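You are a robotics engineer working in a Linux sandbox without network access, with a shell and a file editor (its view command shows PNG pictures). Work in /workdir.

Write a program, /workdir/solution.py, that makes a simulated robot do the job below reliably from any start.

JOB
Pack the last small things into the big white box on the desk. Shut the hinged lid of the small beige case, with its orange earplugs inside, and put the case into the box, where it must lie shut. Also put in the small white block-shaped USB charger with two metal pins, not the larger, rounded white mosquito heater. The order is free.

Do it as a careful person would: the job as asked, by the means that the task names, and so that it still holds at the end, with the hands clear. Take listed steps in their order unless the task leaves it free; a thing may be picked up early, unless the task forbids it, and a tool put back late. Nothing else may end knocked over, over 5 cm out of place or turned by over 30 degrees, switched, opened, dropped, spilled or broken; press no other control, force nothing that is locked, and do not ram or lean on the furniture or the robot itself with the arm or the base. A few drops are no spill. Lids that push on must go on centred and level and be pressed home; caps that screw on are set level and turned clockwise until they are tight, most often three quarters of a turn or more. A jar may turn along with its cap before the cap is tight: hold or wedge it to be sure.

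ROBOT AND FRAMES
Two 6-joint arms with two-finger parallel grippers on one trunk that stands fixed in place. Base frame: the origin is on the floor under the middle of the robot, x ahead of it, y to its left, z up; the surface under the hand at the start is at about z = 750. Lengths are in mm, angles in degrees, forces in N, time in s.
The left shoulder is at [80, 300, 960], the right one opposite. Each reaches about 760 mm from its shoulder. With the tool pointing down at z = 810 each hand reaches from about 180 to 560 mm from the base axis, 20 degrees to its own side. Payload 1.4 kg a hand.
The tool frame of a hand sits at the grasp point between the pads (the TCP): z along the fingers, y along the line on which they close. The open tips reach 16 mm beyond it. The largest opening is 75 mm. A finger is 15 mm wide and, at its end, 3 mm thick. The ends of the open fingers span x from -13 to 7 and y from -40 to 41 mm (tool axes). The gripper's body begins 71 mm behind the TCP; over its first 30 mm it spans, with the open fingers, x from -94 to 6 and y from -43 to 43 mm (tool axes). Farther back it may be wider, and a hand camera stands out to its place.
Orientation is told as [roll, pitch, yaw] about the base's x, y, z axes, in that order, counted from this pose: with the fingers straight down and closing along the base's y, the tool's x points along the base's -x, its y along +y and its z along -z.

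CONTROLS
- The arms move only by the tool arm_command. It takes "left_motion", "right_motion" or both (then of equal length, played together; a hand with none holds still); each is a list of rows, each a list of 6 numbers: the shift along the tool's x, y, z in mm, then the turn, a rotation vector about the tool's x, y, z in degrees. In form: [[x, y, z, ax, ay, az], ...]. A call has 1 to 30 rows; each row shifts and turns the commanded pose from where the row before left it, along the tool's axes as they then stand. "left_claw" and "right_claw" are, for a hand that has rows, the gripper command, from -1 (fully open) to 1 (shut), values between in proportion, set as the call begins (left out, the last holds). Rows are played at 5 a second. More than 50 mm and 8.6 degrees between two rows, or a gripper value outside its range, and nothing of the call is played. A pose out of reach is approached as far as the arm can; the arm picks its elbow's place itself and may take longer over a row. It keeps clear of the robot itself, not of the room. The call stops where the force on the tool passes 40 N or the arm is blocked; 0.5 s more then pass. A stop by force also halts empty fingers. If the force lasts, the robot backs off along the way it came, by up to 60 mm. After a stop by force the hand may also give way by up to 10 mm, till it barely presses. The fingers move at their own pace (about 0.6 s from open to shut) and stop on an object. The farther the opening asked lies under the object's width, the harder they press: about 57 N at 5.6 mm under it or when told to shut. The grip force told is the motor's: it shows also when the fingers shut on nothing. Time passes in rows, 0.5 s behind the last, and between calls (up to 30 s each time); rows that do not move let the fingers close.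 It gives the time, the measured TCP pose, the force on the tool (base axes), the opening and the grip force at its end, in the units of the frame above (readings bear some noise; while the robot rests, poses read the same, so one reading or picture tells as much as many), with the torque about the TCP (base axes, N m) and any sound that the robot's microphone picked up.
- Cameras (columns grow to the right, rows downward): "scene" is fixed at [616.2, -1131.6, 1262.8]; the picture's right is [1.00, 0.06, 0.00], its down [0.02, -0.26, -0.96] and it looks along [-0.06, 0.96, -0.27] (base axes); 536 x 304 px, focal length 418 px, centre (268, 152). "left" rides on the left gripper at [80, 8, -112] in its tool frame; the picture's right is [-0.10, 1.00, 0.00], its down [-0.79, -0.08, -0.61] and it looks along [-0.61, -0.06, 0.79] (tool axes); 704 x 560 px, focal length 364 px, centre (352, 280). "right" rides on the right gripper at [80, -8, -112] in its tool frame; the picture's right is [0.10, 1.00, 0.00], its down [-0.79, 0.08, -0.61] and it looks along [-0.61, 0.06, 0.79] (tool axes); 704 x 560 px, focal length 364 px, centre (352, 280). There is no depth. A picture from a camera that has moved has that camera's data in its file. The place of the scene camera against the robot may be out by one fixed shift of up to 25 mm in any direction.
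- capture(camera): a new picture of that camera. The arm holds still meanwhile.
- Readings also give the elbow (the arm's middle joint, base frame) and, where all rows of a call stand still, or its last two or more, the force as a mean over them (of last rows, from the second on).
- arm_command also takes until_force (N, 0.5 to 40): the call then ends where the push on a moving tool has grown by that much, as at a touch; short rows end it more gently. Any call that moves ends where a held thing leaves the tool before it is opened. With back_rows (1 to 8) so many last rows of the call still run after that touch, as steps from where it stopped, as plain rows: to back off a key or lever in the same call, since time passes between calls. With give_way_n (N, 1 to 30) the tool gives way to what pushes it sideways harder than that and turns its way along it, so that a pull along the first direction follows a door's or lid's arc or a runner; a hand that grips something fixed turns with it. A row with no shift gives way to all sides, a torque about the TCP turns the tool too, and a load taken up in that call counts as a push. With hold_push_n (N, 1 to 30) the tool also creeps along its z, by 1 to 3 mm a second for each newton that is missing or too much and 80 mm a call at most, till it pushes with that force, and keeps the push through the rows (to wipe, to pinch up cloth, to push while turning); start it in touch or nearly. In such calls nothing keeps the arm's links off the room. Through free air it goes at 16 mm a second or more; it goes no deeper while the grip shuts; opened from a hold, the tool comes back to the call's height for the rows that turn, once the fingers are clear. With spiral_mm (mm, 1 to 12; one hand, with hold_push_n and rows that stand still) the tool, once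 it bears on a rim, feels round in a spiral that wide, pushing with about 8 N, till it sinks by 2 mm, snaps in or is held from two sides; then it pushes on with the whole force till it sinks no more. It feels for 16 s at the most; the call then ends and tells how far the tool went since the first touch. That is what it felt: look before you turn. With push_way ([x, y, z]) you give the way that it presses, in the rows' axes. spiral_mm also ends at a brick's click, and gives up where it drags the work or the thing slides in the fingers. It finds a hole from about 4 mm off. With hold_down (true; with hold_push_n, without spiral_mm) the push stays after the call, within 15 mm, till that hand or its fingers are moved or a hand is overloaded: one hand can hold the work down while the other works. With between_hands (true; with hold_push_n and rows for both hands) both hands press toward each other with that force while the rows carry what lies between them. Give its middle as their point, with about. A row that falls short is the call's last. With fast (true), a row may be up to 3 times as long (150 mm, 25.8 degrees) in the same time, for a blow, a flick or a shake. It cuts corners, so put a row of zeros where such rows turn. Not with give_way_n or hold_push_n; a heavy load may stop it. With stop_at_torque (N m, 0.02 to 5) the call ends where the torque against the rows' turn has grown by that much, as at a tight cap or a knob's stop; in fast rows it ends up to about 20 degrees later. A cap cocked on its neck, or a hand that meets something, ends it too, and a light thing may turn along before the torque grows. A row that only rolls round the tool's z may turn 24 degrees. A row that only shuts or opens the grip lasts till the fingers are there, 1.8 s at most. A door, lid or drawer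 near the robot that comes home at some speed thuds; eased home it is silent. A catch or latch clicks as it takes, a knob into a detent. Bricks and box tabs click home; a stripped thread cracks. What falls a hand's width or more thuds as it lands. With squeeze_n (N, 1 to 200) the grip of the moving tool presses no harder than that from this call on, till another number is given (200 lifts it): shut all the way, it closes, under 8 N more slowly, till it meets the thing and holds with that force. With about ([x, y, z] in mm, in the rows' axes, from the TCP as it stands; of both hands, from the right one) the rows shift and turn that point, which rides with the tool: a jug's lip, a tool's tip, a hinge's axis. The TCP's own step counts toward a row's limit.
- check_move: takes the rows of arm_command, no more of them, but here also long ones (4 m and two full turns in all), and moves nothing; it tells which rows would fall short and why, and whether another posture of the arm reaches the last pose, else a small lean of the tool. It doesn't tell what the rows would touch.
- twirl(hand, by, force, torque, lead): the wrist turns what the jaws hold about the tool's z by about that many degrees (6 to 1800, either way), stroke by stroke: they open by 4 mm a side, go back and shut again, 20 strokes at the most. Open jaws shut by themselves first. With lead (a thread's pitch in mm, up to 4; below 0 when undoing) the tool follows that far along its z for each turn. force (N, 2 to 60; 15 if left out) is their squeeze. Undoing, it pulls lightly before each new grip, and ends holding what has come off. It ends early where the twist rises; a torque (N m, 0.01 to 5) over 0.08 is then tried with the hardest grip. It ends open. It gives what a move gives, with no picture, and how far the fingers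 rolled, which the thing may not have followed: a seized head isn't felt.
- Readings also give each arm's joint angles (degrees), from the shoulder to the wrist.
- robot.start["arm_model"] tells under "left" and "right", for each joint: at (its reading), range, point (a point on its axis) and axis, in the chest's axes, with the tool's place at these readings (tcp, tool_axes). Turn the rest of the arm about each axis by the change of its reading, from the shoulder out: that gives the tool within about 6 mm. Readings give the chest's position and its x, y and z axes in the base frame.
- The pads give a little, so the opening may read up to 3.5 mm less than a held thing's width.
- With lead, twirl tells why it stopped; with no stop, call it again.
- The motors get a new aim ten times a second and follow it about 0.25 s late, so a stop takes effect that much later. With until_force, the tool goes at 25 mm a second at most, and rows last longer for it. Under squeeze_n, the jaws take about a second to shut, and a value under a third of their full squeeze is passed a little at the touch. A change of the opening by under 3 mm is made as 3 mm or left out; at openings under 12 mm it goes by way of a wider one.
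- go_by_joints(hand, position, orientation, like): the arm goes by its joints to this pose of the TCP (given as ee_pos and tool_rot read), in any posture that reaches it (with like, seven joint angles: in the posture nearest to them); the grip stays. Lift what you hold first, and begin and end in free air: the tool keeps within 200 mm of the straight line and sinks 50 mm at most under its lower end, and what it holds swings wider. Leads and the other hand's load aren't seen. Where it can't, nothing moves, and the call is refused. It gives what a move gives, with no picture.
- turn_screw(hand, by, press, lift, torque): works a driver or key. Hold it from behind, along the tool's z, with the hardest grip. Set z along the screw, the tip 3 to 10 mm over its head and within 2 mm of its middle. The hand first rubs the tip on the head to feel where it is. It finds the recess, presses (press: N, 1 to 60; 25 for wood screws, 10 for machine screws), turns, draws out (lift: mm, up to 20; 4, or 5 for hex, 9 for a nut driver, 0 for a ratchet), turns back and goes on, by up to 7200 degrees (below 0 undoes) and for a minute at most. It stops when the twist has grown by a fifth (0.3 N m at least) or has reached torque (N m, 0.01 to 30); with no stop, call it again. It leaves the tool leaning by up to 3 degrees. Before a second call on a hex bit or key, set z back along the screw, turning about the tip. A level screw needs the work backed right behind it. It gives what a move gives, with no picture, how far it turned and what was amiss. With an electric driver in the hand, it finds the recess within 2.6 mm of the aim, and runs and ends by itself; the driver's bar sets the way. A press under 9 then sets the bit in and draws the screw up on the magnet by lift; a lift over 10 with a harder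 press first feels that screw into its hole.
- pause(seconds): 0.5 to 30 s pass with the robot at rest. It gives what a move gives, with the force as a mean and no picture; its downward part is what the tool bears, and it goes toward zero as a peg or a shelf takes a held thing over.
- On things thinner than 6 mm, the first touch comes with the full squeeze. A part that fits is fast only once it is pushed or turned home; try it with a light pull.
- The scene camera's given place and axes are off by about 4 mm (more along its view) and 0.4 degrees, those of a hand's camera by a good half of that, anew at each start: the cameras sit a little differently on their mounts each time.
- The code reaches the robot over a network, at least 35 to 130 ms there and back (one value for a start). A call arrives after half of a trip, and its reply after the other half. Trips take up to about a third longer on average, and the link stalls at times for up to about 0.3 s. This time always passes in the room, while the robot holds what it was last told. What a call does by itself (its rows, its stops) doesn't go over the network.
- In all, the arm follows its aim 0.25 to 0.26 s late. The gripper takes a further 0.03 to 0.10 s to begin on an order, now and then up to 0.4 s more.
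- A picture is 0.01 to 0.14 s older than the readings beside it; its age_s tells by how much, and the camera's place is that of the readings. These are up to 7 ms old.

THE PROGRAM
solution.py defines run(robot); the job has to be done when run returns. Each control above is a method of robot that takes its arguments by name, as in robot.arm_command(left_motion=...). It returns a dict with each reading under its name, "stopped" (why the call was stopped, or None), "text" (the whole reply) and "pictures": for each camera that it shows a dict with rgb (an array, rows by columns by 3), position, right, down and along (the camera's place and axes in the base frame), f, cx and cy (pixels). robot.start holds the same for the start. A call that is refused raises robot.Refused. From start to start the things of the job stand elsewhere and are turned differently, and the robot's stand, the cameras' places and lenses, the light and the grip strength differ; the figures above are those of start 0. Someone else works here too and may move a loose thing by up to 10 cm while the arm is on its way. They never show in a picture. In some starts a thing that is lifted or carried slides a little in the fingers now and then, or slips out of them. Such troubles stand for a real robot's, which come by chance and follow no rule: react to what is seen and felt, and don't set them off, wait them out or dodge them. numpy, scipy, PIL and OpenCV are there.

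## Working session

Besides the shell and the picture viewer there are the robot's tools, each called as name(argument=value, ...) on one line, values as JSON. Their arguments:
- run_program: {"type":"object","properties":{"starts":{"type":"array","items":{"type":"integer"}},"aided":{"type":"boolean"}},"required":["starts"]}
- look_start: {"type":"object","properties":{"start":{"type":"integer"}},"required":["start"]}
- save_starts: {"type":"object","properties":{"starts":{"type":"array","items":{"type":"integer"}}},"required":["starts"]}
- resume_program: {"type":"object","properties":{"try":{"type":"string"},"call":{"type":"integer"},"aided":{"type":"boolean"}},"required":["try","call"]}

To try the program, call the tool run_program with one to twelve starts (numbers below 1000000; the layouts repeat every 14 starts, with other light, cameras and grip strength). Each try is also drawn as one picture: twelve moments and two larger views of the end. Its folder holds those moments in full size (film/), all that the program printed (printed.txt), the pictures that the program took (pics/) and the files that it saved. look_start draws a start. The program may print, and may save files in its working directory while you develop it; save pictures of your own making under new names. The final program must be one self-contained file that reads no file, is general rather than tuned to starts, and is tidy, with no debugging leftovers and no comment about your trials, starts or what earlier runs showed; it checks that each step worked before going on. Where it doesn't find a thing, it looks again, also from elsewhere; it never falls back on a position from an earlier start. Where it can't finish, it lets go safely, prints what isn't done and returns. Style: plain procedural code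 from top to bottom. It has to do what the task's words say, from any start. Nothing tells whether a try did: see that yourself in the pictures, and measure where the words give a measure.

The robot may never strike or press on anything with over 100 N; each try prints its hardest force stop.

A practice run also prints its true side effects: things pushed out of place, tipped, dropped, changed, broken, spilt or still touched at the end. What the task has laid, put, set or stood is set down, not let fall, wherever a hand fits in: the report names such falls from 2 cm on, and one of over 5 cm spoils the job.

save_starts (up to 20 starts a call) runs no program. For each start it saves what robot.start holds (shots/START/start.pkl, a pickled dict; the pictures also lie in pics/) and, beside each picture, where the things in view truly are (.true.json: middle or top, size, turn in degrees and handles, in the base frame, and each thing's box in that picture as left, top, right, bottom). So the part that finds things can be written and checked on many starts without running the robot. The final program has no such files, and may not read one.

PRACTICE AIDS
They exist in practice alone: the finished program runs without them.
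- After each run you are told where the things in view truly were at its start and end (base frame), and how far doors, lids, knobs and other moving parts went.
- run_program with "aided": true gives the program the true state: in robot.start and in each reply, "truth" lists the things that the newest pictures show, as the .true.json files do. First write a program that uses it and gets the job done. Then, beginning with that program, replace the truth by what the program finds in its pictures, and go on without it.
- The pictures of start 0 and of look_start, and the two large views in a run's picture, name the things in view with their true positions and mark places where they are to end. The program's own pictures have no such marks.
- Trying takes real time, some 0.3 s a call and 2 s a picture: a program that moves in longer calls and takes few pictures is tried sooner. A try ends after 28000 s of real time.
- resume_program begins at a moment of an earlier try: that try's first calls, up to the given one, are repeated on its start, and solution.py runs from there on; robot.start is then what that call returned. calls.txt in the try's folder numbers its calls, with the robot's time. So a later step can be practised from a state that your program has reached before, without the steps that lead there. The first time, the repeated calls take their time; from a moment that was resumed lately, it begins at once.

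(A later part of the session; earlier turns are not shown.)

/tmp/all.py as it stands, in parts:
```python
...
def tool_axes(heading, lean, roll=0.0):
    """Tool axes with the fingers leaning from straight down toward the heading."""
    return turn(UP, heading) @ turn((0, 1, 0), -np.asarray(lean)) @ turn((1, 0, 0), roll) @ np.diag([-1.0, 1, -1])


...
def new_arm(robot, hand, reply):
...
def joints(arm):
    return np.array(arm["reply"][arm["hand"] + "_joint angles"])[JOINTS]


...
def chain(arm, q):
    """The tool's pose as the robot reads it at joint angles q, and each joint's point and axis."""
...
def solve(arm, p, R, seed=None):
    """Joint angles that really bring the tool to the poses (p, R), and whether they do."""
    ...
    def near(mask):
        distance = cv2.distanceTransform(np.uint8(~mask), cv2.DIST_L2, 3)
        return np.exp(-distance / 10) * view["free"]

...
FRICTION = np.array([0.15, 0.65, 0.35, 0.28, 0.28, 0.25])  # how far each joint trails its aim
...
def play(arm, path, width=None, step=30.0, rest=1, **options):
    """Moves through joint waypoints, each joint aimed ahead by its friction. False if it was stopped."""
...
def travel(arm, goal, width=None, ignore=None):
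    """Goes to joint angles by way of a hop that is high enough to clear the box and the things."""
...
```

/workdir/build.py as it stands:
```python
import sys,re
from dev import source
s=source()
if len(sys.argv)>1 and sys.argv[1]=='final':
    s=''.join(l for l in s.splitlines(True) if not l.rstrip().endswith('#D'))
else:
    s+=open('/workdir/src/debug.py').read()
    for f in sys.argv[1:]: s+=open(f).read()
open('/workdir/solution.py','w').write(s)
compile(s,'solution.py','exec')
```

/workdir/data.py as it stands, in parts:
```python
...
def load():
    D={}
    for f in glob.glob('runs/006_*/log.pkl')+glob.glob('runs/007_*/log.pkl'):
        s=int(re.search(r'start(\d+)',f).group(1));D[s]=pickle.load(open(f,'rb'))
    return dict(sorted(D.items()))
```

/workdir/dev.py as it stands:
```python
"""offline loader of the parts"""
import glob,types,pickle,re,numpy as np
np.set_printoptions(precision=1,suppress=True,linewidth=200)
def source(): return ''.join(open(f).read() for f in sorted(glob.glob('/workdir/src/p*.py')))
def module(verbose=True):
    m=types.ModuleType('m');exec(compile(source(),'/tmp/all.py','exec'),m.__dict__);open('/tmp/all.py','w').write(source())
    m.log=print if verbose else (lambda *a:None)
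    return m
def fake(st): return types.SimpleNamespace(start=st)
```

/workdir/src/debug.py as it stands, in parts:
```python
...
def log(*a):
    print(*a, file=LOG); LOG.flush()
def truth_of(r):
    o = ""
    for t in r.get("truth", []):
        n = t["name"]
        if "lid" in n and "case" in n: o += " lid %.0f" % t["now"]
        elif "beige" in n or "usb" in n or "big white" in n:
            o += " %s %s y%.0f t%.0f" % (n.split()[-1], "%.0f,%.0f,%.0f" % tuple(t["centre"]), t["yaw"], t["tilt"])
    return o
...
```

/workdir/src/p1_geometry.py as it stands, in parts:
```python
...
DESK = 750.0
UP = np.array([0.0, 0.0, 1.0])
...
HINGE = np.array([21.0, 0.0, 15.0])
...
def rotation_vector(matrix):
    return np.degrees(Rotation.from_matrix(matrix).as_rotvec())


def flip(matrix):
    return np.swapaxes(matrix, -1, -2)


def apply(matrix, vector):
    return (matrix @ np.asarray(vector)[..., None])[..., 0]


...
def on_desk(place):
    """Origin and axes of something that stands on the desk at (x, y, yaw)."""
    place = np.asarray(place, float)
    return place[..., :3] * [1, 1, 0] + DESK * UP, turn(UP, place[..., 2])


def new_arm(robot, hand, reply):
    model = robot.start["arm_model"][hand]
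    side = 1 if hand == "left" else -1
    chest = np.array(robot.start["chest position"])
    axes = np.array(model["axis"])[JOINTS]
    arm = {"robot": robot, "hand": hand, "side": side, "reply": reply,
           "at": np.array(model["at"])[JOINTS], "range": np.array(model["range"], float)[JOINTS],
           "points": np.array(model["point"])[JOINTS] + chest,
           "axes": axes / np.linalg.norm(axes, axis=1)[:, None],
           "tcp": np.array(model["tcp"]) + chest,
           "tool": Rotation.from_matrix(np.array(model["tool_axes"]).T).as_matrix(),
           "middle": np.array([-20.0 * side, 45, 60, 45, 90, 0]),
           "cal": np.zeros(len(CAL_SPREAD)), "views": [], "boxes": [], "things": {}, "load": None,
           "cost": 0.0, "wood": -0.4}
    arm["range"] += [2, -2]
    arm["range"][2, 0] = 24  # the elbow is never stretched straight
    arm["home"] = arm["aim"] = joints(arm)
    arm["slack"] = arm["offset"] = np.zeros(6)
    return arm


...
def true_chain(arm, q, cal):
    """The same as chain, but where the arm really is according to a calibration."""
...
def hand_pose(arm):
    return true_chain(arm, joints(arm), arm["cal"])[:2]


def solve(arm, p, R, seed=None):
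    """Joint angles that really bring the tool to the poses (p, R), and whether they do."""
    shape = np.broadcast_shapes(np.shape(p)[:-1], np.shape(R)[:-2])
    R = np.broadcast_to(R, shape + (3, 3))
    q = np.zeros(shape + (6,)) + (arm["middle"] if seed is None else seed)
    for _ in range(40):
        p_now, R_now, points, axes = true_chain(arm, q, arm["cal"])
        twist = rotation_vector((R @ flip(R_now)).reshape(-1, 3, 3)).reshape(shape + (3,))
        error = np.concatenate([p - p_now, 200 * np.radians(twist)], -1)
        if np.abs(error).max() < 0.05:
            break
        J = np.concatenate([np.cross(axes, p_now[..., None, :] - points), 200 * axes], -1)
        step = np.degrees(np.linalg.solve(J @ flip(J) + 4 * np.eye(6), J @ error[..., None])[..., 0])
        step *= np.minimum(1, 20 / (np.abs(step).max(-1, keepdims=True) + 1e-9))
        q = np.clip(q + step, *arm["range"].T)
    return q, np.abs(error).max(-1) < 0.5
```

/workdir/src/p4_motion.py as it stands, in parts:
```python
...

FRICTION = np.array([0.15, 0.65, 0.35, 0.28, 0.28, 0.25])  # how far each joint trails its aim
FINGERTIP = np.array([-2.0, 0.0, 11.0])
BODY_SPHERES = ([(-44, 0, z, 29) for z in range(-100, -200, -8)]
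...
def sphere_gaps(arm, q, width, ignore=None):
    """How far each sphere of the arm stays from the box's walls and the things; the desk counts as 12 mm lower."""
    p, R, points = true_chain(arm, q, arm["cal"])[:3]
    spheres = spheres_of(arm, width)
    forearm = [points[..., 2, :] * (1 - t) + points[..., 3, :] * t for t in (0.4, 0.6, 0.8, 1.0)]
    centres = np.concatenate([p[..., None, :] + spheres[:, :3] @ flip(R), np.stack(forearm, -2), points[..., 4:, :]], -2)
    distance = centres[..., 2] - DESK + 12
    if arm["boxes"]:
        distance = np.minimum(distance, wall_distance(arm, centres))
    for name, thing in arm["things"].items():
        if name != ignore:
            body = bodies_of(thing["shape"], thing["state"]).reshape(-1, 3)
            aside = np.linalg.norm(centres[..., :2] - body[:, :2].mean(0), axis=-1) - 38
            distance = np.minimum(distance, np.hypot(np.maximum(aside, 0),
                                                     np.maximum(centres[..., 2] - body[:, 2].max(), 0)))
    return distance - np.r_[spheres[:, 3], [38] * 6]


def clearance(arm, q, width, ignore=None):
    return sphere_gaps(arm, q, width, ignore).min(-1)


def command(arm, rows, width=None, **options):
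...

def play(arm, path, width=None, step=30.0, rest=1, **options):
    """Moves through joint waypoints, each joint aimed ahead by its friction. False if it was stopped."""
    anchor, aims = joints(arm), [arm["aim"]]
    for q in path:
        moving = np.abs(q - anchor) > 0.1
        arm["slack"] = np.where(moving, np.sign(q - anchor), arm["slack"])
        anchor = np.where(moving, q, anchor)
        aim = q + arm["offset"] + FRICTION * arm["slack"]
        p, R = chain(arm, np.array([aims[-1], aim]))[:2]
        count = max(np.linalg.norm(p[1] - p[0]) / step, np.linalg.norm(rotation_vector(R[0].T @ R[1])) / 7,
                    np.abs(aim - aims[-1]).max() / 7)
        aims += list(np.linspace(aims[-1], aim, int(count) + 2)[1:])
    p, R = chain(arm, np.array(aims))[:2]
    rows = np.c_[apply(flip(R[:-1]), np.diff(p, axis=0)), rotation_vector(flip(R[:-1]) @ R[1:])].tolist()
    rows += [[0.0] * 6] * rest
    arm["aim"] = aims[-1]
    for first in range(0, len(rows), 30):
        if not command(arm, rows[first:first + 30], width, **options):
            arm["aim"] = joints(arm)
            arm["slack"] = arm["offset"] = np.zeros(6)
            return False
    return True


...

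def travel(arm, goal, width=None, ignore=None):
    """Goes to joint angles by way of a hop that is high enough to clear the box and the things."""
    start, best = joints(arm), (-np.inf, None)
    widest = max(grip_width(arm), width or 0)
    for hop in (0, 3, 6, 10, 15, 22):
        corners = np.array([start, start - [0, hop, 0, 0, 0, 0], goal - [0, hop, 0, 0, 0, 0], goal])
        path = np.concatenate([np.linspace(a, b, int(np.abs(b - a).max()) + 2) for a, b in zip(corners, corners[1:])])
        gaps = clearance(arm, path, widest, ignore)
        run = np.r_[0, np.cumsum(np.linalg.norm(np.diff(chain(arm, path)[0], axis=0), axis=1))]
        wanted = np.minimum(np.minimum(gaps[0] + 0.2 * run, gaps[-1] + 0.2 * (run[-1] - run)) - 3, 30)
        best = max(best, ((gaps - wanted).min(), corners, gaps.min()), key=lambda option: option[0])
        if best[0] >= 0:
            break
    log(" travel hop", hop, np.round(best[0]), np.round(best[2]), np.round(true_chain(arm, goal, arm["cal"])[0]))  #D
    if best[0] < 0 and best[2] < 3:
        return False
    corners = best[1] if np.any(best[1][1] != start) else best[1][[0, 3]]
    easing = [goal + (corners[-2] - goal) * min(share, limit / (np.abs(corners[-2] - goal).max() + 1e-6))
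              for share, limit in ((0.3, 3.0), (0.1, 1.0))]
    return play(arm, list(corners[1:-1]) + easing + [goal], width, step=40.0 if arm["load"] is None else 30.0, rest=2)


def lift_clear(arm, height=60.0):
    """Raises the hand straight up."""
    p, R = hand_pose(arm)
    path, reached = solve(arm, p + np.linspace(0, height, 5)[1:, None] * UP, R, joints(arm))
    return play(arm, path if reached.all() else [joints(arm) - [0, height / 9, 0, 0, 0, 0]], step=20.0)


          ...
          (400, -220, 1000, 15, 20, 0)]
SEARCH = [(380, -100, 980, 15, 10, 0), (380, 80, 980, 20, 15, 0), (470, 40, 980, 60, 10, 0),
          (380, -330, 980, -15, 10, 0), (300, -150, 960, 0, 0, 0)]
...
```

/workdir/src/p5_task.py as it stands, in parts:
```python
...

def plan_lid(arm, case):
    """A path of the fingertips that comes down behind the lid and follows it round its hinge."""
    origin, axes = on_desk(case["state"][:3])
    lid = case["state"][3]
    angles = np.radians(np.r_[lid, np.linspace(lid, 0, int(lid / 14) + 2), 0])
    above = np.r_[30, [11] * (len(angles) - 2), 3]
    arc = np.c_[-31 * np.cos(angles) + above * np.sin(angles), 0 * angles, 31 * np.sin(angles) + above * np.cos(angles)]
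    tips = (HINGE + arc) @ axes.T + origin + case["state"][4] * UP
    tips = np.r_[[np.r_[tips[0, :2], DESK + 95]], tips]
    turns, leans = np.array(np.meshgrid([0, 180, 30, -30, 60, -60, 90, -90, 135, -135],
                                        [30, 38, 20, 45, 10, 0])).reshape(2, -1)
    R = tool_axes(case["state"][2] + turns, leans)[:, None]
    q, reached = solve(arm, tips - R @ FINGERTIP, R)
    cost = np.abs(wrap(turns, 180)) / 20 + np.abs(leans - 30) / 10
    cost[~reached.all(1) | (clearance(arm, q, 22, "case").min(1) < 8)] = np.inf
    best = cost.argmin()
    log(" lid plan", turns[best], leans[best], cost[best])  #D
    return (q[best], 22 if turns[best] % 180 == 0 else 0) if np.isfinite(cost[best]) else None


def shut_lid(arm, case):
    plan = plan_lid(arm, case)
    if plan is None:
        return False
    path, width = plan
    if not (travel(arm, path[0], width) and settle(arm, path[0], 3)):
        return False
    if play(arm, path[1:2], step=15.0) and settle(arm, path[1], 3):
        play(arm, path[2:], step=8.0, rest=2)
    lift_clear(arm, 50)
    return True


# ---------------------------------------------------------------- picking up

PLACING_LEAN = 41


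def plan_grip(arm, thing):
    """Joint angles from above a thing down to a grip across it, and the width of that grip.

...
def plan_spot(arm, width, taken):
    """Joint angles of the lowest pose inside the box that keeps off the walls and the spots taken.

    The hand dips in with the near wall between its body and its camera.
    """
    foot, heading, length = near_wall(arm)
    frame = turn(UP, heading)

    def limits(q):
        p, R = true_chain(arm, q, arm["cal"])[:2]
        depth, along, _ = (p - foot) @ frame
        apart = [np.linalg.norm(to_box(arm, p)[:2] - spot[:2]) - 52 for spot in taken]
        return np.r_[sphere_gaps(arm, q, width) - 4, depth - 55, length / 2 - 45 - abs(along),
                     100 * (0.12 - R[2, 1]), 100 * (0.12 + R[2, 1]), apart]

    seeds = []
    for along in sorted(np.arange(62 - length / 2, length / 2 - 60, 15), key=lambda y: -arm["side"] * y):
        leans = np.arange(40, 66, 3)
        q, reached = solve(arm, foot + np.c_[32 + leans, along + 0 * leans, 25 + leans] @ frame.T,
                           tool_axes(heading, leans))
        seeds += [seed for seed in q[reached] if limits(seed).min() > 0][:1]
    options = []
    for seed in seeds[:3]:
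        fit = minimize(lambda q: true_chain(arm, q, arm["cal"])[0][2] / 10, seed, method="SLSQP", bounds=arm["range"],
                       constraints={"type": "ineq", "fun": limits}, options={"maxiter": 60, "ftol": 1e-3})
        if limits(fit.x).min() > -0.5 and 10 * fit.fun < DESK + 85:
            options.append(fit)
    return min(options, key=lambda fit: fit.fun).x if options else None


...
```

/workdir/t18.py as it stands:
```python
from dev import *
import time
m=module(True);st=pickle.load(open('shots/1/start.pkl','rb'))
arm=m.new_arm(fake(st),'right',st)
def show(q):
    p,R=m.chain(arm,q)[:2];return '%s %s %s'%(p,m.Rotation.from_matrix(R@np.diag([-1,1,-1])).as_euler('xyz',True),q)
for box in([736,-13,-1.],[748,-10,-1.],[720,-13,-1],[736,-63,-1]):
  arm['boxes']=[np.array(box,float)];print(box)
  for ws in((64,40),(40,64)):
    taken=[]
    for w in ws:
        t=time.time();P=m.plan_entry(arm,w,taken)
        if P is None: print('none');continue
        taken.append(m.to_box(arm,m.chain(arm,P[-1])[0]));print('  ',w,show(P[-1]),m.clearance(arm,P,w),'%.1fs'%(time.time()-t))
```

```bash
cd /workdir && python3 - <<'E'
f='src/p5_task.py';s=open(f).read()
s=s.replace('''        q, reached = solve(arm, foot + np.c_[32 + leans, along + 0 * leans, 25 + leans] @ frame.T,
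                           tool_axes(heading, leans))
        seeds += [seed for seed in q[reached] if limits(seed).min() > 0][:1]''','''        q = solve(arm, foot + np.c_[32 + leans, along + 0 * leans, 25 + leans] @ frame.T, tool_axes(heading, leans))[0]
        seeds += [seed for seed in q if limits(seed).min() > -1][:1]''')
open(f,'w').write(s)
f='src/p4_motion.py';s=open(f).read()
s=s.replace("(380, 80, 980, 20, 15, 0), (470, 40, 980, 60, 10, 0)","(380, 50, 970, 30, 20, 0), (440, 20, 970, 65, 25, 0)")
open(f,'w').write(s)
E
sed -i 's/\[720,-13,-1\],\[736,-63,-1\]/[760,-13,-1]/' t18.py; python3 t18.py; python3 t16.py 2>&1| head -12 | tail -5; python3 build.py
```

```text
[736, -13, -1.0]
   64 [689.5 -92.2 789.9] [  9.3 -41.8  -7.2] [19.1 80.9 24.  33.2 98.5 19.5] [42.7 34.4 25.  15.8  8.3  8.3  6.3  4.   4. ] 0.4s
   40 [701.1 -41.5 800.7] [ 10.8 -50.3  -5.1] [ 23.6  82.   24.   23.8 101.4  18.2] [63.  55.4 48.1 35.4 20.  12.1  6.6  4.5  4. ] 0.4s
   40 [ 688.2 -107.   788.7] [  6.  -41.1  -4.9] [18.3 80.7 24.  34.8 99.3 17.5] [40.7 32.1 23.6 15.5  7.5  6.   5.6  4.6  4. ] 0.5s
   64 [697.8 -55.9 797.2] [ 10.3 -47.7  -5.6] [ 22.3  81.7  24.   26.7 100.6  18.7] [62.9 55.2 45.6 33.1 18.3 11.5  6.5  4.5  4. ] 0.5s
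[748, -10, -1.0]
   64 [708.4 -89.1 796.4] [ 10.1 -47.1  -5.8] [18.9 81.6 24.  27.  98.1 16.7] [48.  38.3 27.7 17.4  7.7  7.   6.5  4.5  4. ] 0.4s
   40 [709.5 -37.1 831.9] [ 11.5 -53.1   6. ] [21.7 79.5 24.  22.6 91.2  9.4] [80.  71.3 58.5 50.5 37.4 24.8 16.8  9.5  4. ] 0.6s
   40 [ 705.  -101.1  794.2] [  9.8 -45.2  -7.6] [18.1 81.3 24.  29.3 98.6 18. ] [46.9 37.4 27.5 18.   9.   6.6  6.1  4.4  4. ] 0.5s
   64 [716.5 -50.4 805.2] [ 11.6 -53.5  -4.5] [ 22.2  82.6  24.   19.7 100.   15.8] [55.7 49.8 44.  35.5 22.1 12.5  6.7  4.6  4. ] 0.5s
[760, -13, -1]
   64 [724.7 -94.5 802.5] [  8.8 -51.9  -5.3] [ 18.7  82.3  24.   22.  100.1  14.7] [52.  40.4 29.2 18.4  8.1  5.8  5.8  4.6  4. ] 0.4s
none
   40 [ 721.1 -104.4  799.9] [ 10.7 -49.5  -9.1] [ 17.8  81.9  24.   24.5 100.   17.4] [51.3 40.4 29.8 19.7 10.1  7.4  6.5  4.5  4. ] 0.5s
none
(380, -100, 980, 15, 10, 0) True [31.4 24.1 74.3 72.  92.8 16.1] 227
(380, 50, 970, 30, 20, 0) True [48.1 39.4 53.6 68.  96.1 17.1] 217
(440, 20, 970, 65, 25, 0) True [ 38.5  41.   51.6  64.7  79.1 -24.3] 164
(380, -330, 980, -15, 10, 0) True [-5.8 11.1 91.4 67.6 91.6  9.1] 227
(300, -150, 960, 0, 0, 0) True [27.8 10.8 97.2 72.  90.  27.8] 206
```

run_program(starts=[1], aided=true)

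```text
start 1: the program ran to its end; ended at 332 s after 189 calls; force stops 0; side effects: none; picture: runs/008_start1/film.png
truly, at the start (base frame, mm): earplug case lid middle [508.0, 50.0, 785.0], turned to 100.0 degrees (shut 0.0, open 115.0); beige earplug case middle [480.0, 50.0, 757.0], turned -90.0 degrees; big white box middle [736.0, -13.0, 812.0], turned -91.0 degrees; white usb charger middle [500.0, -130.0, 763.0], turned -89.0 degrees; orange earplug middle [474.0, 50.0, 759.0], turned 0.0 degrees; orange earplug middle [486.0, 50.0, 759.0], turned -179.0 degrees; white carton of cotton pads middle [668.0, 122.0, 762.0], turned -91.0 degrees; flat white carton of floss middle [733.0, 121.0, 758.0], turned -91.0 degrees; thick white supply flex middle [614.0, 612.0, 738.0]; slim white toothbrush carton middle [739.0, 53.0, 762.0], turned -91.0 degrees; cap of the shampoo tube middle [722.0, 21.0, 767.0], turned -92.0 degrees
truly, at the end (base frame, mm): earplug case lid middle [288.0, 53.0, 783.0], turned to 114.7 degrees (shut 0.0, open 115.0); beige earplug case middle [255.0, 54.0, 757.0], turned -92.0 degrees; big white box middle [736.0, -13.0, 812.0], turned -91.0 degrees; white usb charger middle [500.0, -130.0, 763.0], turned -89.0 degrees; orange earplug middle [257.0, 63.0, 759.0], turned 94.0 degrees; orange earplug middle [260.0, 45.0, 759.0], turned 175.0 degrees; white carton of cotton pads middle [668.0, 122.0, 762.0], turned -91.0 degrees; flat white carton of floss middle [733.0, 121.0, 758.0], turned -91.0 degrees; thick white supply flex middle [614.0, 612.0, 738.0]; slim white toothbrush carton middle [739.0, 53.0, 762.0], turned -91.0 degrees; cap of the shampoo tube middle [722.0, 21.0, 767.0], turned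 -92.0 degrees
truly, parts that move: earplug case lid turns from 0 (shut) to 115 (open) degrees: 100 at the start, 100 to 115 on the way, 114.7 at the end; red switch of the socket block turns from -12 (shut) to 12 (open) degrees: -12 at the start, -12 to -12 on the way, -12 at the end
Not done: ['case', 'charger']
```

```bash
cd /workdir && sed -n 1,200p runs/008_start1/log.txt | grep -v '^  box\|^  cost\|^  blob' | sed 's/charger 500,-130,763 y-89 t90//; s/box 736,-13,812 y-91 t0//' | cut -c1-200 | sed -n '18,75p'
```

```text
   @12 LOOK True {'case': ('case', array([477.5,  49. ,  -0.1, 101. ,   0. ]), 0.98), 'charger': ('char', array([ 495.5, -140.3,   91.2,    0. ,    0.1]), 1.0)}
 travel hop 0 192.0 222.0 [ 400. -220. 1000.]
   >13 t24 [ 399.5 -221.  1000.6] F [ 1.  1. -1.] w 0.0 38.3  lid 100 case 480,50,757 y-90 t0    
   @14 LOOK True {'case': ('case', array([476.4,  47.4,  -0.5, 100.1,   0.2]), 0.99), 'charger': ('char', array([ 494.7, -140.2,   90.9,    0. ,    0. ]), 0.97)}
 travel hop 0 15.0 45.0 [470.  45. 866.]
   >15 t27 [472.   46.9 865.7] F [-7. -5. -1.] w 0.0 38.7  lid 100 case 480,50,757 y-90 t0   cable 872,23,754 y164 t90  
   @16 LOOK True {'case': ('case', array([472.7,  47.6,  -0.8,  99.2,   2.7]), 0.97)}
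 lid plan 0 30 0.0
 travel hop 0 2.0 32.0 [521.  47. 854.]
   >17 t31 [520.4  46.1 847.7] F [2. 3. 0.] w 22.1 0.1  lid 100 case 480,50,757 y-90 t0   cable 872,23,754 y164 t90  
  settle [-0.7 -0.8 -5.9] [-0.   0.7 -0.2  0.1 -0.1 -0.3] [ 1.  1. -1.  1.  1.  1.] [0. 0. 0. 0. 0. 0.]
   >18 t32 [518.4  46.1 858.8] F [-9. -9. -1.] w 22.1 0.1  lid 100 case 480,50,757 y-90 t0   cable 872,23,754 y164 t90  
  settle [-2.6 -0.8  5.3] [ 0.2 -1.8  2.4 -0.6  0.2  0.2] [ 1. -1.  1.  1.  1.  1.] [ 0.  -0.7  0.2 -0.1  0.1  0.3]
   >19 t33 [523.9  48.1 855.1] F [-6. -4.  0.] w 22.1 0.1  lid 100 case 480,50,757 y-90 t0   cable 872,23,754 y164 t90  
  settle [2.8 1.1 1.6] [-0.1  0.5 -1.2  0.1 -0.1  0.1] [-1.  1. -1.  1. -1. -1.] [-0.1  1.1 -2.2  0.5 -0.1  0.1]
   >20 t34 [521.4  47.7 857.7] F [-1. -0.  1.] w 22.1 0.0  lid 100 case 480,50,757 y-90 t0   cable 872,23,754 y164 t90  
  settle [0.3 0.7 4.2] [ 0.1  0.5 -1.9  1.2  0.1 -0.2] [ 1. -1.  1.  1.  1. -1.] [ 0.   0.6 -1.   0.5  0.  -0.1]
   >21 t35 [520.6  47.3 849.7] F [4. 3. 0.] w 22.1 0.0  lid 100 case 480,50,757 y-90 t0   cable 872,23,754 y164 t90  
  settle [-0.5  0.4 -3.8] [ 0.1  0.8 -0.8  0.4  0.1  0.2] [ 1. -1.  1. -1.  1.  1.] [-0.   0.1  0.9 -0.7 -0.   0.1]
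   >22 t37 [521.5  46.3 797.2] F [-0. -0. -1.] w 22.1 0.1  lid 111 case 475,51,757 y-91 t0   cable 872,23,754 y164 t90  
  settle [ 0.4 -0.5 -4.9] [-0.   0.1  0.9 -1.1  0.2  0.1] [ 1. -1.  1. -1.  1. -1.] [-0.   0.1  0.9 -0.7 -0.   0.1]
   >23 t38 [519.9  47.9 805.9] F [-1. -2. -1.] w 22.1 0.1  lid 111 case 474,51,757 y-90 t0   cable 872,23,754 y164 t90  
  settle [-1.1  0.9  3.9] [ 0.1  0.  -1.   1.1 -0.2  0.1] [ 1. -1. -1.  1. -1. -1.] [-0.  -0.  -0.   0.4 -0.2 -0. ]
   >24 t39 [519.5  45.9 795.4] F [ 5.  4. -2.] w 22.1 0.1  lid 111 case 473,51,757 y-91 t0   cable 872,23,754 y164 t90  
  settle [-1.5 -0.9 -6.7] [ 0.1  0.1  1.2 -1.   0.2  0.1] [ 1. -1.  1. -1.  1. -1.] [-0.1 -0.   0.9 -0.8 -0.1 -0.1]
   >25 t40 [521.   46.3 803.8] F [-4. -3. -2.] w 22.1 0.0  lid 111 case 473,51,757 y-91 t0   cable 872,23,754 y164 t90  
  settle [-0.  -0.6  1.7] [-0.1 -0.1 -0.3  0.4 -0.3 -0.2] [ 1. -1. -1.  1. -1. -1.] [-0.2 -0.1 -0.3  0.2 -0.3 -0.1]
   >26 t44 [456.9  45.7 782.1] F [-3. -3.  2.] w 22.1 0.3  lid 114 case 388,52,757 y-91 t0   cable 872,23,754 y164 t90  
   >27 t45 [456.5  43.6 829.9] F [-0.  1. -3.] w 22.1 0.1  lid 114 case 388,52,757 y-91 t0   cable 872,23,754 y164 t90  
 travel hop 0 13.0 43.0 [469.  42. 866.]
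   >28 t49 [470.   40.4 865.5] F [-5. -4. -1.] w 0.0 38.9  lid 114 case 388,52,757 y-91 t0   cable 872,23,754 y164 t90  
   @29 LOOK True {'case': ('case', array([384.1,  49.8,  -1. , 113.9,   2.8]), 0.92)}
 travel hop 0 15.0 45.0 [385.  61. 865.]
   >30 t52 [385.3  59.3 864.8] F [7. 5. 0.] w 0.0 38.7  lid 114 case 388,52,757 y-91 t0    
   @31 LOOK True {'case': ('case', array([383.1,  51.2,  -1.8, 113.1,   2.7]), 0.96)}
 lid plan 0 30 0.0
 travel hop 0 4.0 34.0 [437.  50. 854.]
   >32 t56 [437.1  47.6 852.5] F [ 4.  5. -0.] w 22.1 0.0  lid 114 case 388,52,757 y-91 t0   cable 872,23,754 y164 t90  
  settle [ 0.6 -2.  -1.1] [-0.3  0.   0.2 -0.  -0.5 -0.4] [-1. -1.  1. -1.  1.  1.] [-0.2 -0.1 -0.3  0.2 -0.3 -0.1]
   >33 t58 [437.4  51.3 796.3] F [-0.  1.  2.] w 22.1 0.1  lid 114 case 388,52,757 y-91 t0   cable 872,23,754 y164 t90  
  settle [0.8 1.6 3.3] [-0.1 -0.1 -0.6  0.5 -0.3  0.1] [ 1.  1.  1. -1.  1.  1.] [-0.2 -0.1 -0.3  0.2 -0.3 -0.1]
   >34 t59 [436.9  48.8 791. ] F [1. 1. 1.] w 22.1 0.0  lid 114 case 387,52,757 y-91 t0   cable 872,23,754 y164 t90  
  settle [ 0.3 -0.7 -2.1] [-0.1  0.3 -0.1 -0.   0.1  0. ] [ 1.  1.  1. -1.  1. -1.] [-0.1 -0.   0.3 -0.3  0.1 -0.2]
   >35 t63 [367.6  50.4 779.3] F [ 0. -0.  2.] w 22.1 0.0  lid 115 case 312,53,757 y-91 t0    
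   >36 t65 [367.9  46.5 825.2] F [-1.  0. -2.] w 22.1 0.1  lid 115 case 311,53,757 y-91 t0    
 travel hop 0 8.0 38.0 [381.  63. 865.]
   >37 t70 [381.6  60.5 863.1] F [-4. -5. -0.] w 0.0 38.9  lid 115 case 311,53,757 y-91 t0    
   @38 LOOK False {'case': ('case', array([307.6,  51.8,  -1.6, 115.1,   1.7]), 0.92)}
 travel hop 0 18.0 48.0 [304.  46. 866.]
   >39 t72 [304.2  46.5 863.7] F [4. 4. 0.] w 0.0 38.2  lid 115 case 311,53,757 y-91 t0    
   @40 LOOK False {'case': ('case', array([303.5,  49.4,  -2.1, 114.6,   0.5]), 0.93)}
 lid plan 0 30 0.0
 travel hop 0 7.0 37.0 [357.  47. 854.]
   >41 t76 [358.7  46.6 852. ] F [-2. -4.  0.] w 22.1 0.0  lid 115 case 311,53,757 y-91 t0    
  settle [ 1.4 -0.8 -1.5] [-0.2  0.1  0.2 -0.5 -0.1 -0.3] [ 1.  1. -1. -1.  1.  1.] [-0.1 -0.   0.3 -0.3  0.1 -0.2]
   >42 t78 [358.5  46.  788.3] F [2. 3. 1.] w 22.1 0.0  lid 115 case 308,53,757 y-92 t0    
  settle [ 1.1 -1.4 -1.5] [-0.2  0.1  0.1 -0.2 -0.1 -0.1] [ 1.  1.  1. -1.  1.  1.] [-0.1 -0.   0.3 -0.3  0.1 -0.2]
   >43 t81 [300.5  48.4 799.9] F [ 3.  4. -0.] w 22.1 0.1  lid 115 case 255,54,757 y-92 t0    
```

View /workdir/runs/008_start1/film.png

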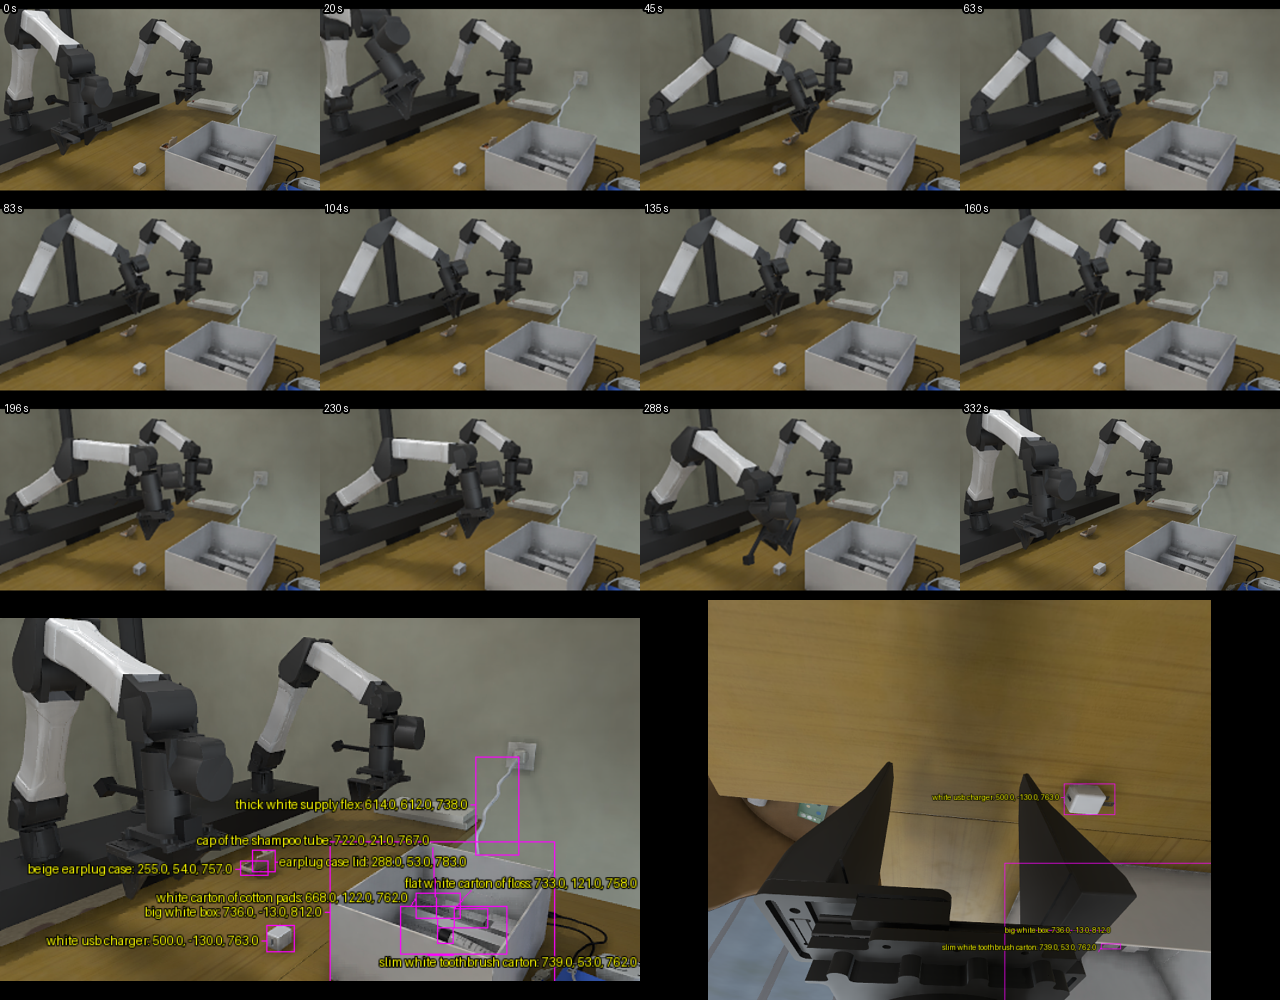

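```bash
cd /workdir && cat > x1.py <<'E'


def run(robot):
    np.set_printoptions(precision=2)
    arm = new_arm(robot, "right", robot.start)
    FRICTION[:] = 0
    q0 = solve(arm, np.array([500., -20, 850]), tool_axes(0, 38))[0]
    travel(arm, q0, 0)
    out = []
    def rec(tag): out.append((tag, arm["aim"] - q0, joints(arm) - q0, chain(arm, arm["aim"])[0], chain(arm, joints(arm))[0]))
    rec("start")
    arm["reply"] = robot.pause(seconds=3); rec("pause")
    for j in (1, 2):
        for d in [.3, .6, .9, 1.2, 1.5, 1.8, 1.5, 1.2, .9, .6, .3, 0, -.3, -.6, 1.4, -.6, 0]:
            play(arm, [q0 + np.eye(6)[j] * d], rest=1); rec("j%d" % j)
    for step in (3, 8, 20):
        for dz in (30, 0, -30, 0):
            q = solve(arm, np.array([500., -20, 850 + dz]), tool_axes(0, 38))[0]
            play(arm, [q], step=step); rec("z%d" % step)
    arm["reply"] = robot.pause(seconds=3); rec("pause")
    for o in out: log(o[0], o[1][1:4], o[2][1:4] - o[1][1:4], np.round(o[4] - o[3], 1))
E
python3 build.py x1.py
```

```text
(no output)
```

run_program(starts=[1], aided=true)

```text
start 1: the program ran to its end; ended at 69 s after 49 calls; force stops 0; side effects: none; picture: runs/009_start1/film.png
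truly, at the start (base frame, mm): earplug case lid middle [508.0, 50.0, 785.0], turned to 100.0 degrees (shut 0.0, open 115.0); beige earplug case middle [480.0, 50.0, 757.0], turned -90.0 degrees; big white box middle [736.0, -13.0, 812.0], turned -91.0 degrees; white usb charger middle [500.0, -130.0, 763.0], turned -89.0 degrees; orange earplug middle [474.0, 50.0, 759.0], turned 0.0 degrees; orange earplug middle [486.0, 50.0, 759.0], turned -179.0 degrees; white carton of cotton pads middle [668.0, 122.0, 762.0], turned -91.0 degrees; flat white carton of floss middle [733.0, 121.0, 758.0], turned -91.0 degrees; thick white supply flex middle [614.0, 612.0, 738.0]; slim white toothbrush carton middle [739.0, 53.0, 762.0], turned -91.0 degrees; cap of the shampoo tube middle [722.0, 21.0, 767.0], turned -92.0 degrees
truly, at the end (base frame, mm): earplug case lid middle [508.0, 50.0, 785.0], turned to 100.0 degrees (shut 0.0, open 115.0); beige earplug case middle [480.0, 50.0, 757.0], turned -90.0 degrees; big white box middle [736.0, -13.0, 812.0], turned -91.0 degrees; white usb charger middle [500.0, -130.0, 763.0], turned -89.0 degrees; orange earplug middle [486.0, 50.0, 759.0], turned -179.0 degrees; orange earplug middle [474.0, 50.0, 759.0], turned 0.0 degrees; white carton of cotton pads middle [668.0, 122.0, 762.0], turned -91.0 degrees; cap of the shampoo tube middle [722.0, 21.0, 767.0], turned -92.0 degrees; slim white toothbrush carton middle [739.0, 53.0, 762.0], turned -91.0 degrees; white tube of shampoo middle [779.0, 19.0, 760.0], turned -92.0 degrees; flat white carton of floss middle [733.0, 121.0, 758.0], turned -91.0 degrees; white carton of cotton buds middle [813.0, 85.0, 765.0], turned -91.0 degrees; white carton of thread middle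 [806.0, 119.0, 762.0], turned -91.0 degrees; flat usb plug of the cream cable middle [872.0, 23.0, 754.0], turned 164.0 degrees; thick white supply flex middle [614.0, 612.0, 738.0]; blue battery pack one middle [923.0, -13.0, 761.0], turned -97.0 degrees
truly, parts that move: earplug case lid turns from 0 (shut) to 115 (open) degrees: 100 at the start, 100 to 100 on the way, 100 at the end
```

```bash
cd /workdir && grep -v '^   >' runs/009_start1/log.txt; grep -c . runs/008_start1/log.txt;  grep -v '^  box\|^  cost\|^  blob\|settle' runs/008_start1/log.txt | sed 's/charger 500,-130,763 y-89 t90//; s/box 736,-13,812 y-91 t0//; s/cable.*t90//' | cut -c1-160 | grep -A14 -m1 'grip plan'
```

```text
 travel hop 0 66.0 96.0 [500. -20. 850.]
start [0. 0. 0.] [-0.15 -0.23  0.56] [ 0.2 -1.7  1.5]
pause [0. 0. 0.] [-0.15 -0.23  0.56] [ 0.2 -1.7  1.5]
j1 [0.3 0.  0. ] [-0.45 -0.23  0.26] [ 1.6 -0.7  4.6]
j1 [0.6 0.  0. ] [-0.75 -0.03 -0.24] [2.3 1.  6.9]
j1 [0.9 0.  0. ] [-0.55  0.07 -0.44] [2.2 1.  4.9]
j1 [1.2 0.  0. ] [-0.45  0.07 -0.04] [0.8 0.2 3.4]
j1 [1.5 0.  0. ] [-0.55 -0.03  0.16] [0.7 0.3 4.7]
j1 [1.8 0.  0. ] [-0.55 -0.03  0.06] [ 1.4 -0.   4.8]
j1 [1.5 0.  0. ] [-0.35  0.07 -0.14] [ 1.2 -0.1  2.8]
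j1 [1.2 0.  0. ] [-0.05 -0.03 -0.04] [ 0.9 -0.4  0.6]
j1 [0.9 0.  0. ] [ 0.25 -0.03 -0.24] [ 1.  -0.3 -1.7]
j1 [0.6 0.  0. ] [ 0.55 -0.03 -0.04] [-0.1 -1.2 -4.6]
j1 [0.3 0.  0. ] [ 0.85 -0.03 -0.24] [ 0.  -1.1 -6.9]
j1 [0. 0. 0.] [ 1.05 -0.03 -0.04] [-0.9 -1.7 -9. ]
j1 [-0.3  0.   0. ] [ 0.95 -0.03 -0.14] [-0.4 -1.4 -8. ]
j1 [-0.6  0.   0. ] [ 1.15 -0.03 -0.04] [-1.  -1.8 -9.9]
j1 [1.4 0.  0. ] [-0.75 -0.03 -0.14] [2.3 0.7 6.8]
j1 [-0.6  0.   0. ] [ 1.15 -0.03  0.16] [ -1.1  -3.  -10.2]
j1 [0. 0. 0.] [0.55 0.07 0.16] [-0.6 -2.7 -5.5]
j2 [0.  0.3 0. ] [ 0.55 -0.23  0.06] [ 0.5 -0.7 -3.6]
j2 [0.  0.6 0. ] [ 0.55  0.17 -0.34] [ 0.4 -1.9 -5.3]
j2 [0.  0.9 0. ] [ 0.55 -0.13  0.06] [ 0.  -1.1 -4.2]
j2 [0.  1.2 0. ] [ 0.55 -0.33 -0.04] [ 1.2 -0.2 -2.9]
j2 [0.  1.5 0. ] [ 0.55 -0.43  0.06] [ 1.3 -0.1 -2.5]
j2 [0.  1.8 0. ] [ 0.55 -0.43 -0.04] [ 1.6  0.2 -2.3]
j2 [0.  1.5 0. ] [ 0.55 -0.13  0.06] [-0.  -1.1 -4.1]
j2 [0.  1.2 0. ] [ 0.55 -0.03  0.06] [-0.4 -1.4 -4.7]
j2 [0.  0.9 0. ] [ 0.55 -0.23  0.26] [-0.2 -1.2 -3.9]
j2 [0.  0.6 0. ] [0.55 0.07 0.16] [-1.2 -1.9 -5.5]
j2 [0.  0.3 0. ] [0.55 0.27 0.16] [-2.  -2.6 -6.6]
j2 [0. 0. 0.] [ 0.55 -0.03  0.26] [-1.  -1.8 -5.1]
j2 [ 0.  -0.3  0. ] [0.55 0.17 0.36] [-2.2 -2.7 -6.4]
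j2 [ 0.  -0.6  0. ] [ 0.55  0.27 -0.04] [-1.3 -2.1 -6.4]
j2 [0.  1.4 0. ] [ 0.55 -0.13 -0.04] [ 0.3 -0.8 -4. ]
j2 [ 0.  -0.6  0. ] [0.55 0.57 0.06] [-3.  -3.3 -8.2]
j2 [0. 0. 0.] [ 0.45 -0.23  0.16] [ 0.3 -0.8 -2.9]
z3 [-2.17 -3.49  5.66] [ 0.92  0.66 -0.6 ] [ -1.4  -2.1 -11. ]
z3 [0. 0. 0.] [-0.75 -0.43  0.26] [2.7 0.9 8.6]
z3 [ 2.74  2.61 -5.35] [-0.89 -0.14  0.31] [2.1 0.1 8.1]
z3 [0. 0. 0.] [ 0.85  0.57 -0.54] [-1.7 -2.3 -9.8]
z8 [-2.17 -3.49  5.66] [ 0.62  1.16 -0.8 ] [ -2.5  -2.9 -10.9]
z8 [0. 0. 0.] [-0.95 -0.13  0.16] [2.  0.4 8.7]
z8 [ 2.74  2.61 -5.35] [-0.79 -0.24  0.21] [2.6 0.5 7.9]
z8 [0. 0. 0.] [ 0.75  0.77 -0.64] [-1.6 -3.4 -9.9]
z20 [-2.17 -3.49  5.66] [ 0.52  0.76 -0.4 ] [-1.9 -2.5 -8.4]
z20 [0. 0. 0.] [-1.15 -0.23  0.16] [ 2.7  0.9 11.1]
z20 [ 2.74  2.61 -5.35] [-0.89 -0.24  0.31] [2.5 0.4 8.6]
z20 [0. 0. 0.] [ 1.05  0.77 -0.44] [ -3.2  -3.5 -12.8]
pause [0. 0. 0.] [ 1.05  0.67 -0.44] [ -2.8  -3.1 -12.3]
477
 grip plan 0 41 0.0 26.0
 travel hop 0 6.0 36.0 [ 495. -147.  826.]
   >101 t184 [ 494.1 -133.2  833.3] F [ 5.  0. -2.] w 54.1 0.1  lid 115 case 255,54,757 y-92 t0     
   @102 LOOK False {'charger': ('char', array([ 493.5, -139.7,   90.9,    0. ,    2.3]), 1.0)}
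 grip plan 0 41 0.0 27.0
 travel hop 0 29.0 59.0 [ 494. -146.  809.]
   >103 t186 [ 492.5 -132.5  824.6] F [-0. -0.  0.] w 54.1 0.1  lid 115 case 255,54,757 y-92 t0     
   >104 t187 [ 496.7 -143.6  822.8] F [-3.  0. -1.] w 54.1 0.1  lid 115 case 255,54,757 y-92 t0     
   >105 t188 [ 500.7 -144.4  827.2] F [ 4.  0. -2.] w 54.1 0.0  lid 115 case 255,54,757 y-92 t0     
   >106 t190 [ 501.7 -144.3  829.2] F [ 4.  1. -2.] w 54.1 0.0  lid 115 case 255,54,757 y-92 t0     
   >107 t190 [ 501.2 -145.   828.8] F [ 2.  0. -1.] w 54.1 0.1  lid 115 case 255,54,757 y-92 t0     
   >108 t192 [ 513.7 -144.1  907.9] F [-1. -0. -2.] w 54.1 0.1  lid 115 case 255,54,757 y-92 t0     
 travel hop 0 35.0 65.0 [ 504. -135.  865.]
   >109 t196 [ 521.  -132.8  887.3] F [-4. -2. -0.] w 0.0 38.2  lid 115 case 255,54,757 y-92 t0     
   @110 LOOK True {'charger': ('char', array([ 495.1, -138.8,   90.8,    0. ,    0.9]), 0.93)}
```

```bash
cd /workdir && python3 - <<'E'
f='src/p1_geometry.py';s=open(f).read()
s=s.replace('''    arm["home"] = arm["aim"] = joints(arm)''','''    arm["home"] = arm["goal"] = arm["aim"] = joints(arm)''')
a=s.index('def solve')
s=s[:a]+'''def joint_step(arm, q, p, R, damping):
    """How far the tool at q is from the poses (p, R), and the change of the joints that leads there."""
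    p_now, R_now, points, axes = true_chain(arm, q, arm["cal"])
    twist = rotation_vector((R @ flip(R_now)).reshape(-1, 3, 3)).reshape(p_now.shape)
    error = np.concatenate([p - p_now, 120 * np.radians(twist)], -1)
    J = np.concatenate([np.cross(axes, p_now[..., None, :] - points), 120 * axes], -1)
    step = np.linalg.solve(J @ flip(J) + damping ** 2 * np.eye(6), J @ error[..., None])[..., 0]
    return np.abs(error).max(-1), np.degrees(step)


def solve(arm, p, R, seed=None):
    """Joint angles that really bring the tool to the poses (p, R), and whether they do."""
    q = np.zeros(np.broadcast_shapes(np.shape(p)[:-1], np.shape(R)[:-2]) + (6,))
    q += arm["middle"] if seed is None else seed
    for _ in range(40):
        miss, step = joint_step(arm, q, p, R, 2)
        if miss.max() < 0.05:
            break
        step *= np.minimum(1, 20 / (np.abs(step).max(-1, keepdims=True) + 1e-9))
        q = np.clip(q + step, *arm["range"].T)
    return q, miss < 0.5


'''
open(f,'w').write(s)
f='src/p4_motion.py';s=open(f).read()
s=s.replace("np.array([0.15, 0.65, 0.35, 0.28, 0.28, 0.25])","np.array([0.12, 0.8, 0.35, 0.25, 0.25, 0.25])")
s=s.replace('''    distance = centres[..., 2] - DESK + 12
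''','''    distance = np.minimum(centres[..., 2] - DESK + 12, np.maximum(centres[..., 0] - STAND[0], centres[..., 2] - STAND[1]))
''').replace('''FINGERTIP =''','''STAND = (180, 830)  # the front and the top of the robot's own foot
FINGERTIP =''')
a=s.index('def play');b=s.index('def travel')
s=s[:a]+'''def send(arm, waypoints, width=None, step=30.0, rest=1):
    """Leads the commanded pose through joint angles. False if the robot stopped on the way."""
    aims = [arm["aim"]]
    for aim in np.clip(waypoints, *(arm["range"] + [-1.8, 1.8]).T):
        p, R = chain(arm, np.array([aims[-1], aim]))[:2]
        count = max(np.linalg.norm(p[1] - p[0]) / step, np.linalg.norm(rotation_vector(R[0].T @ R[1])) / 7,
                    np.abs(aim - aims[-1]).max() / 7)
        aims += list(np.linspace(aims[-1], aim, int(count) + 2)[1:])
    p, R = chain(arm, np.array(aims))[:2]
    rows = np.c_[apply(flip(R[:-1]), np.diff(p, axis=0)), rotation_vector(flip(R[:-1]) @ R[1:])]
    if np.linalg.norm(rows[:, :3], axis=1).max() > 49 or np.linalg.norm(rows[:, 3:], axis=1).max() > 8.5:
        return send(arm, aims[1:], width, step, rest)
    rows = rows.tolist() + [[0.0] * 6] * rest
    arm["aim"] = aims[-1]
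    for first in range(0, len(rows), 30):
        if not command(arm, rows[first:first + 30], width):
            arm["goal"] = arm["aim"] = joints(arm)
            arm["slack"] = arm["offset"] = np.zeros(6)
            return False
    return True


def play(arm, path, **options):
    """Moves through joint angles, with each joint aimed ahead by what its friction holds it back."""
    anchor, aims = arm["goal"], []
    for q in path:
        moving = np.abs(q - anchor) > 0.15
        arm["slack"] = np.where(moving, np.sign(q - anchor), arm["slack"])
        anchor = np.where(moving, q, anchor)
        aims.append(q + arm["offset"] + FRICTION * arm["slack"])
    arm["goal"] = path[-1]
    return send(arm, aims, **options)


def settle(arm, tolerance=2.5):
    """Makes up, in free air, for what the soft joints fell short of their goal. Tells whether they got near."""
    p, R = true_chain(arm, arm["goal"], arm["cal"])[:2]
    for attempt in range(5):
        miss, step = joint_step(arm, joints(arm), p, R, 30)
        log("  settle", np.round(hand_pose(arm)[0] - p, 1), np.round(miss, 1), np.round(step, 1), arm["slack"], np.round(arm["offset"], 1))  #D
        if miss < tolerance + 0.3 * attempt or attempt == 4:
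            break
        reverses = (np.abs(step) > 0.15) & (step * arm["slack"] <= 0)
        aim = arm["aim"] + step + reverses * np.sign(step) * FRICTION * [1, 1.2, 0.5, 0.5, 0.5, 0.5]
        arm["slack"] = np.where(reverses, np.sign(step), arm["slack"])
        arm["offset"] = aim - arm["goal"] - FRICTION * arm["slack"]
        if not send(arm, np.linspace(arm["aim"], aim, 3)[1:]):
            return False
    return miss < tolerance + 3.5


'''+s[b:]
s=s.replace('''    corners = best[1] if np.any''','''    expected = start + FRICTION * arm["slack"]
    if joint_step(arm, expected, *true_chain(arm, arm["aim"], arm["cal"])[:2], 2)[0] > 9:
        log(" REBASE", np.round(arm["aim"] - expected, 1))  #D
        arm["aim"] = expected
    arm["offset"] = np.zeros(6)
    corners = best[1] if np.any''')
s=s.replace("easing + [goal], width, step=","easing + [goal], width=width,\n                step=")
open(f,'w').write(s)

f='src/p5_task.py';s=open(f).read()
a=s.index('def plan_lid');b=s.index('# ---------------------------------------------------------------- picking')
s=s[:a]+'''def plan_lid(arm, case):
    """A path of the shut fingertips that comes down behind the lid and follows it round its hinge.

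    Fingers that overhang the open lid would press on its edge and jam it, so they lean
    along the hinge or away from the lid where the arm can reach that.
    """
    origin, axes = on_desk(case["state"][:3])
    lid = case["state"][3]
    angles = np.radians(np.r_[lid, np.linspace(lid, 0, int(lid / 14) + 2), 0])
    above = np.r_[np.interp(lid, [30, 90], [20, 32]), [11] * (len(angles) - 2), 2]
    radius = np.interp(np.degrees(angles), [75, 110], [30, 26])
    arc = np.c_[above * np.sin(angles) - radius * np.cos(angles), 0 * angles,
                above * np.cos(angles) + radius * np.sin(angles)]
    arc[0, 2] = max(arc[0, 2], arc[1, 2])
    tips = (HINGE + arc) @ axes.T + origin + case["state"][4] * UP
    tips = np.r_[[np.r_[tips[0, :2], DESK + 85]], tips]
    turns, leans, rolls = np.array(np.meshgrid(np.arange(-180, 180, 15), [10, 20, 30, 40], [-15, 0, 15])).reshape(3, -1)
    R = tool_axes(case["state"][2] + turns, leans, rolls)[:, None]
    q, reached = solve(arm, tips - R @ FINGERTIP, R)
    overhang = np.degrees(np.arcsin(R[:, 0, :, 2] @ axes[:, 0]))
    cost = (np.maximum(overhang, 0) / 5 * (lid > 70) + leans / 20 + np.abs(rolls) / 15
            + np.maximum(40 - q[..., 2].min(1), 0) / 10)
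    cost[~reached.all(1) | (clearance(arm, q, 0, "case").min(1) < 8)] = np.inf
    best = cost.argmin()
    log(" lid plan", turns[best], leans[best], rolls[best], np.round(overhang[best]), np.round(cost[best], 1))  #D
    return q[best] if np.isfinite(cost[best]) else None


def shut_lid(arm, case):
    path = plan_lid(arm, case)
    if path is None or not (travel(arm, path[0], 0) and settle(arm, 4)):
        return False
    if play(arm, path[1:2], step=12.0) and settle(arm, 3.5):
        for q in path[2:]:  #D
            play(arm, [q], step=8.0)  #D
        play(arm, path[-1:], step=8.0, rest=2)
    lift_clear(arm, 50)
    return True


'''+s[b:]
import re
s=re.sub(r'settle\(arm, path\[[^\]]*\]\)','settle(arm)',s)
open(f,'w').write(s)
f='src/debug.py';s=open(f).read()
s=s.replace('"usb" in n','"usb charger" in n');open(f,'w').write(s)
E
cat > t20.py <<'E'
from dev import *
m=module(True);st=pickle.load(open('shots/1/start.pkl','rb'))
arm=m.new_arm(fake(st),'right',st);arm['boxes']=[np.array([736,-13,-1.])]
for x in([480,50,0],[490,50,0],[480,150,0],[550,120,0],[570,50,0],[380,50,0],[480,50,45],[480,50,90],[480,50,180],[480,50,-90],[480,50,-45],[480,-50,0]):
    case=dict(shape='case',state=np.array(x+[100,0.]));arm['things']=dict(case=case);print(x,end='');m.plan_lid(arm,case)
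E
python3 t20.py; python3 build.py
```

```text
[480, 50, 0] lid plan 90 40 0 0.0 2.9
[490, 50, 0] lid plan 75 40 0 10.0 3.9
[480, 150, 0] lid plan 90 40 -15 15.0 7.0
[550, 120, 0] lid plan -180 10 -15 -10.0 inf
[570, 50, 0] lid plan -180 10 -15 -10.0 inf
[380, 50, 0] lid plan 105 20 0 -5.0 1.0
[480, 50, 45] lid plan -75 30 15 22.0 7.3
[480, 50, 90] lid plan -90 40 0 0.0 2.0
[480, 50, 180] lid plan -180 20 0 -20.0 1.0
[480, 50, -90] lid plan 105 20 0 -5.0 1.0
[480, 50, -45] lid plan 90 20 0 0.0 1.2
[480, -50, 0] lid plan 90 30 0 0.0 1.5
```

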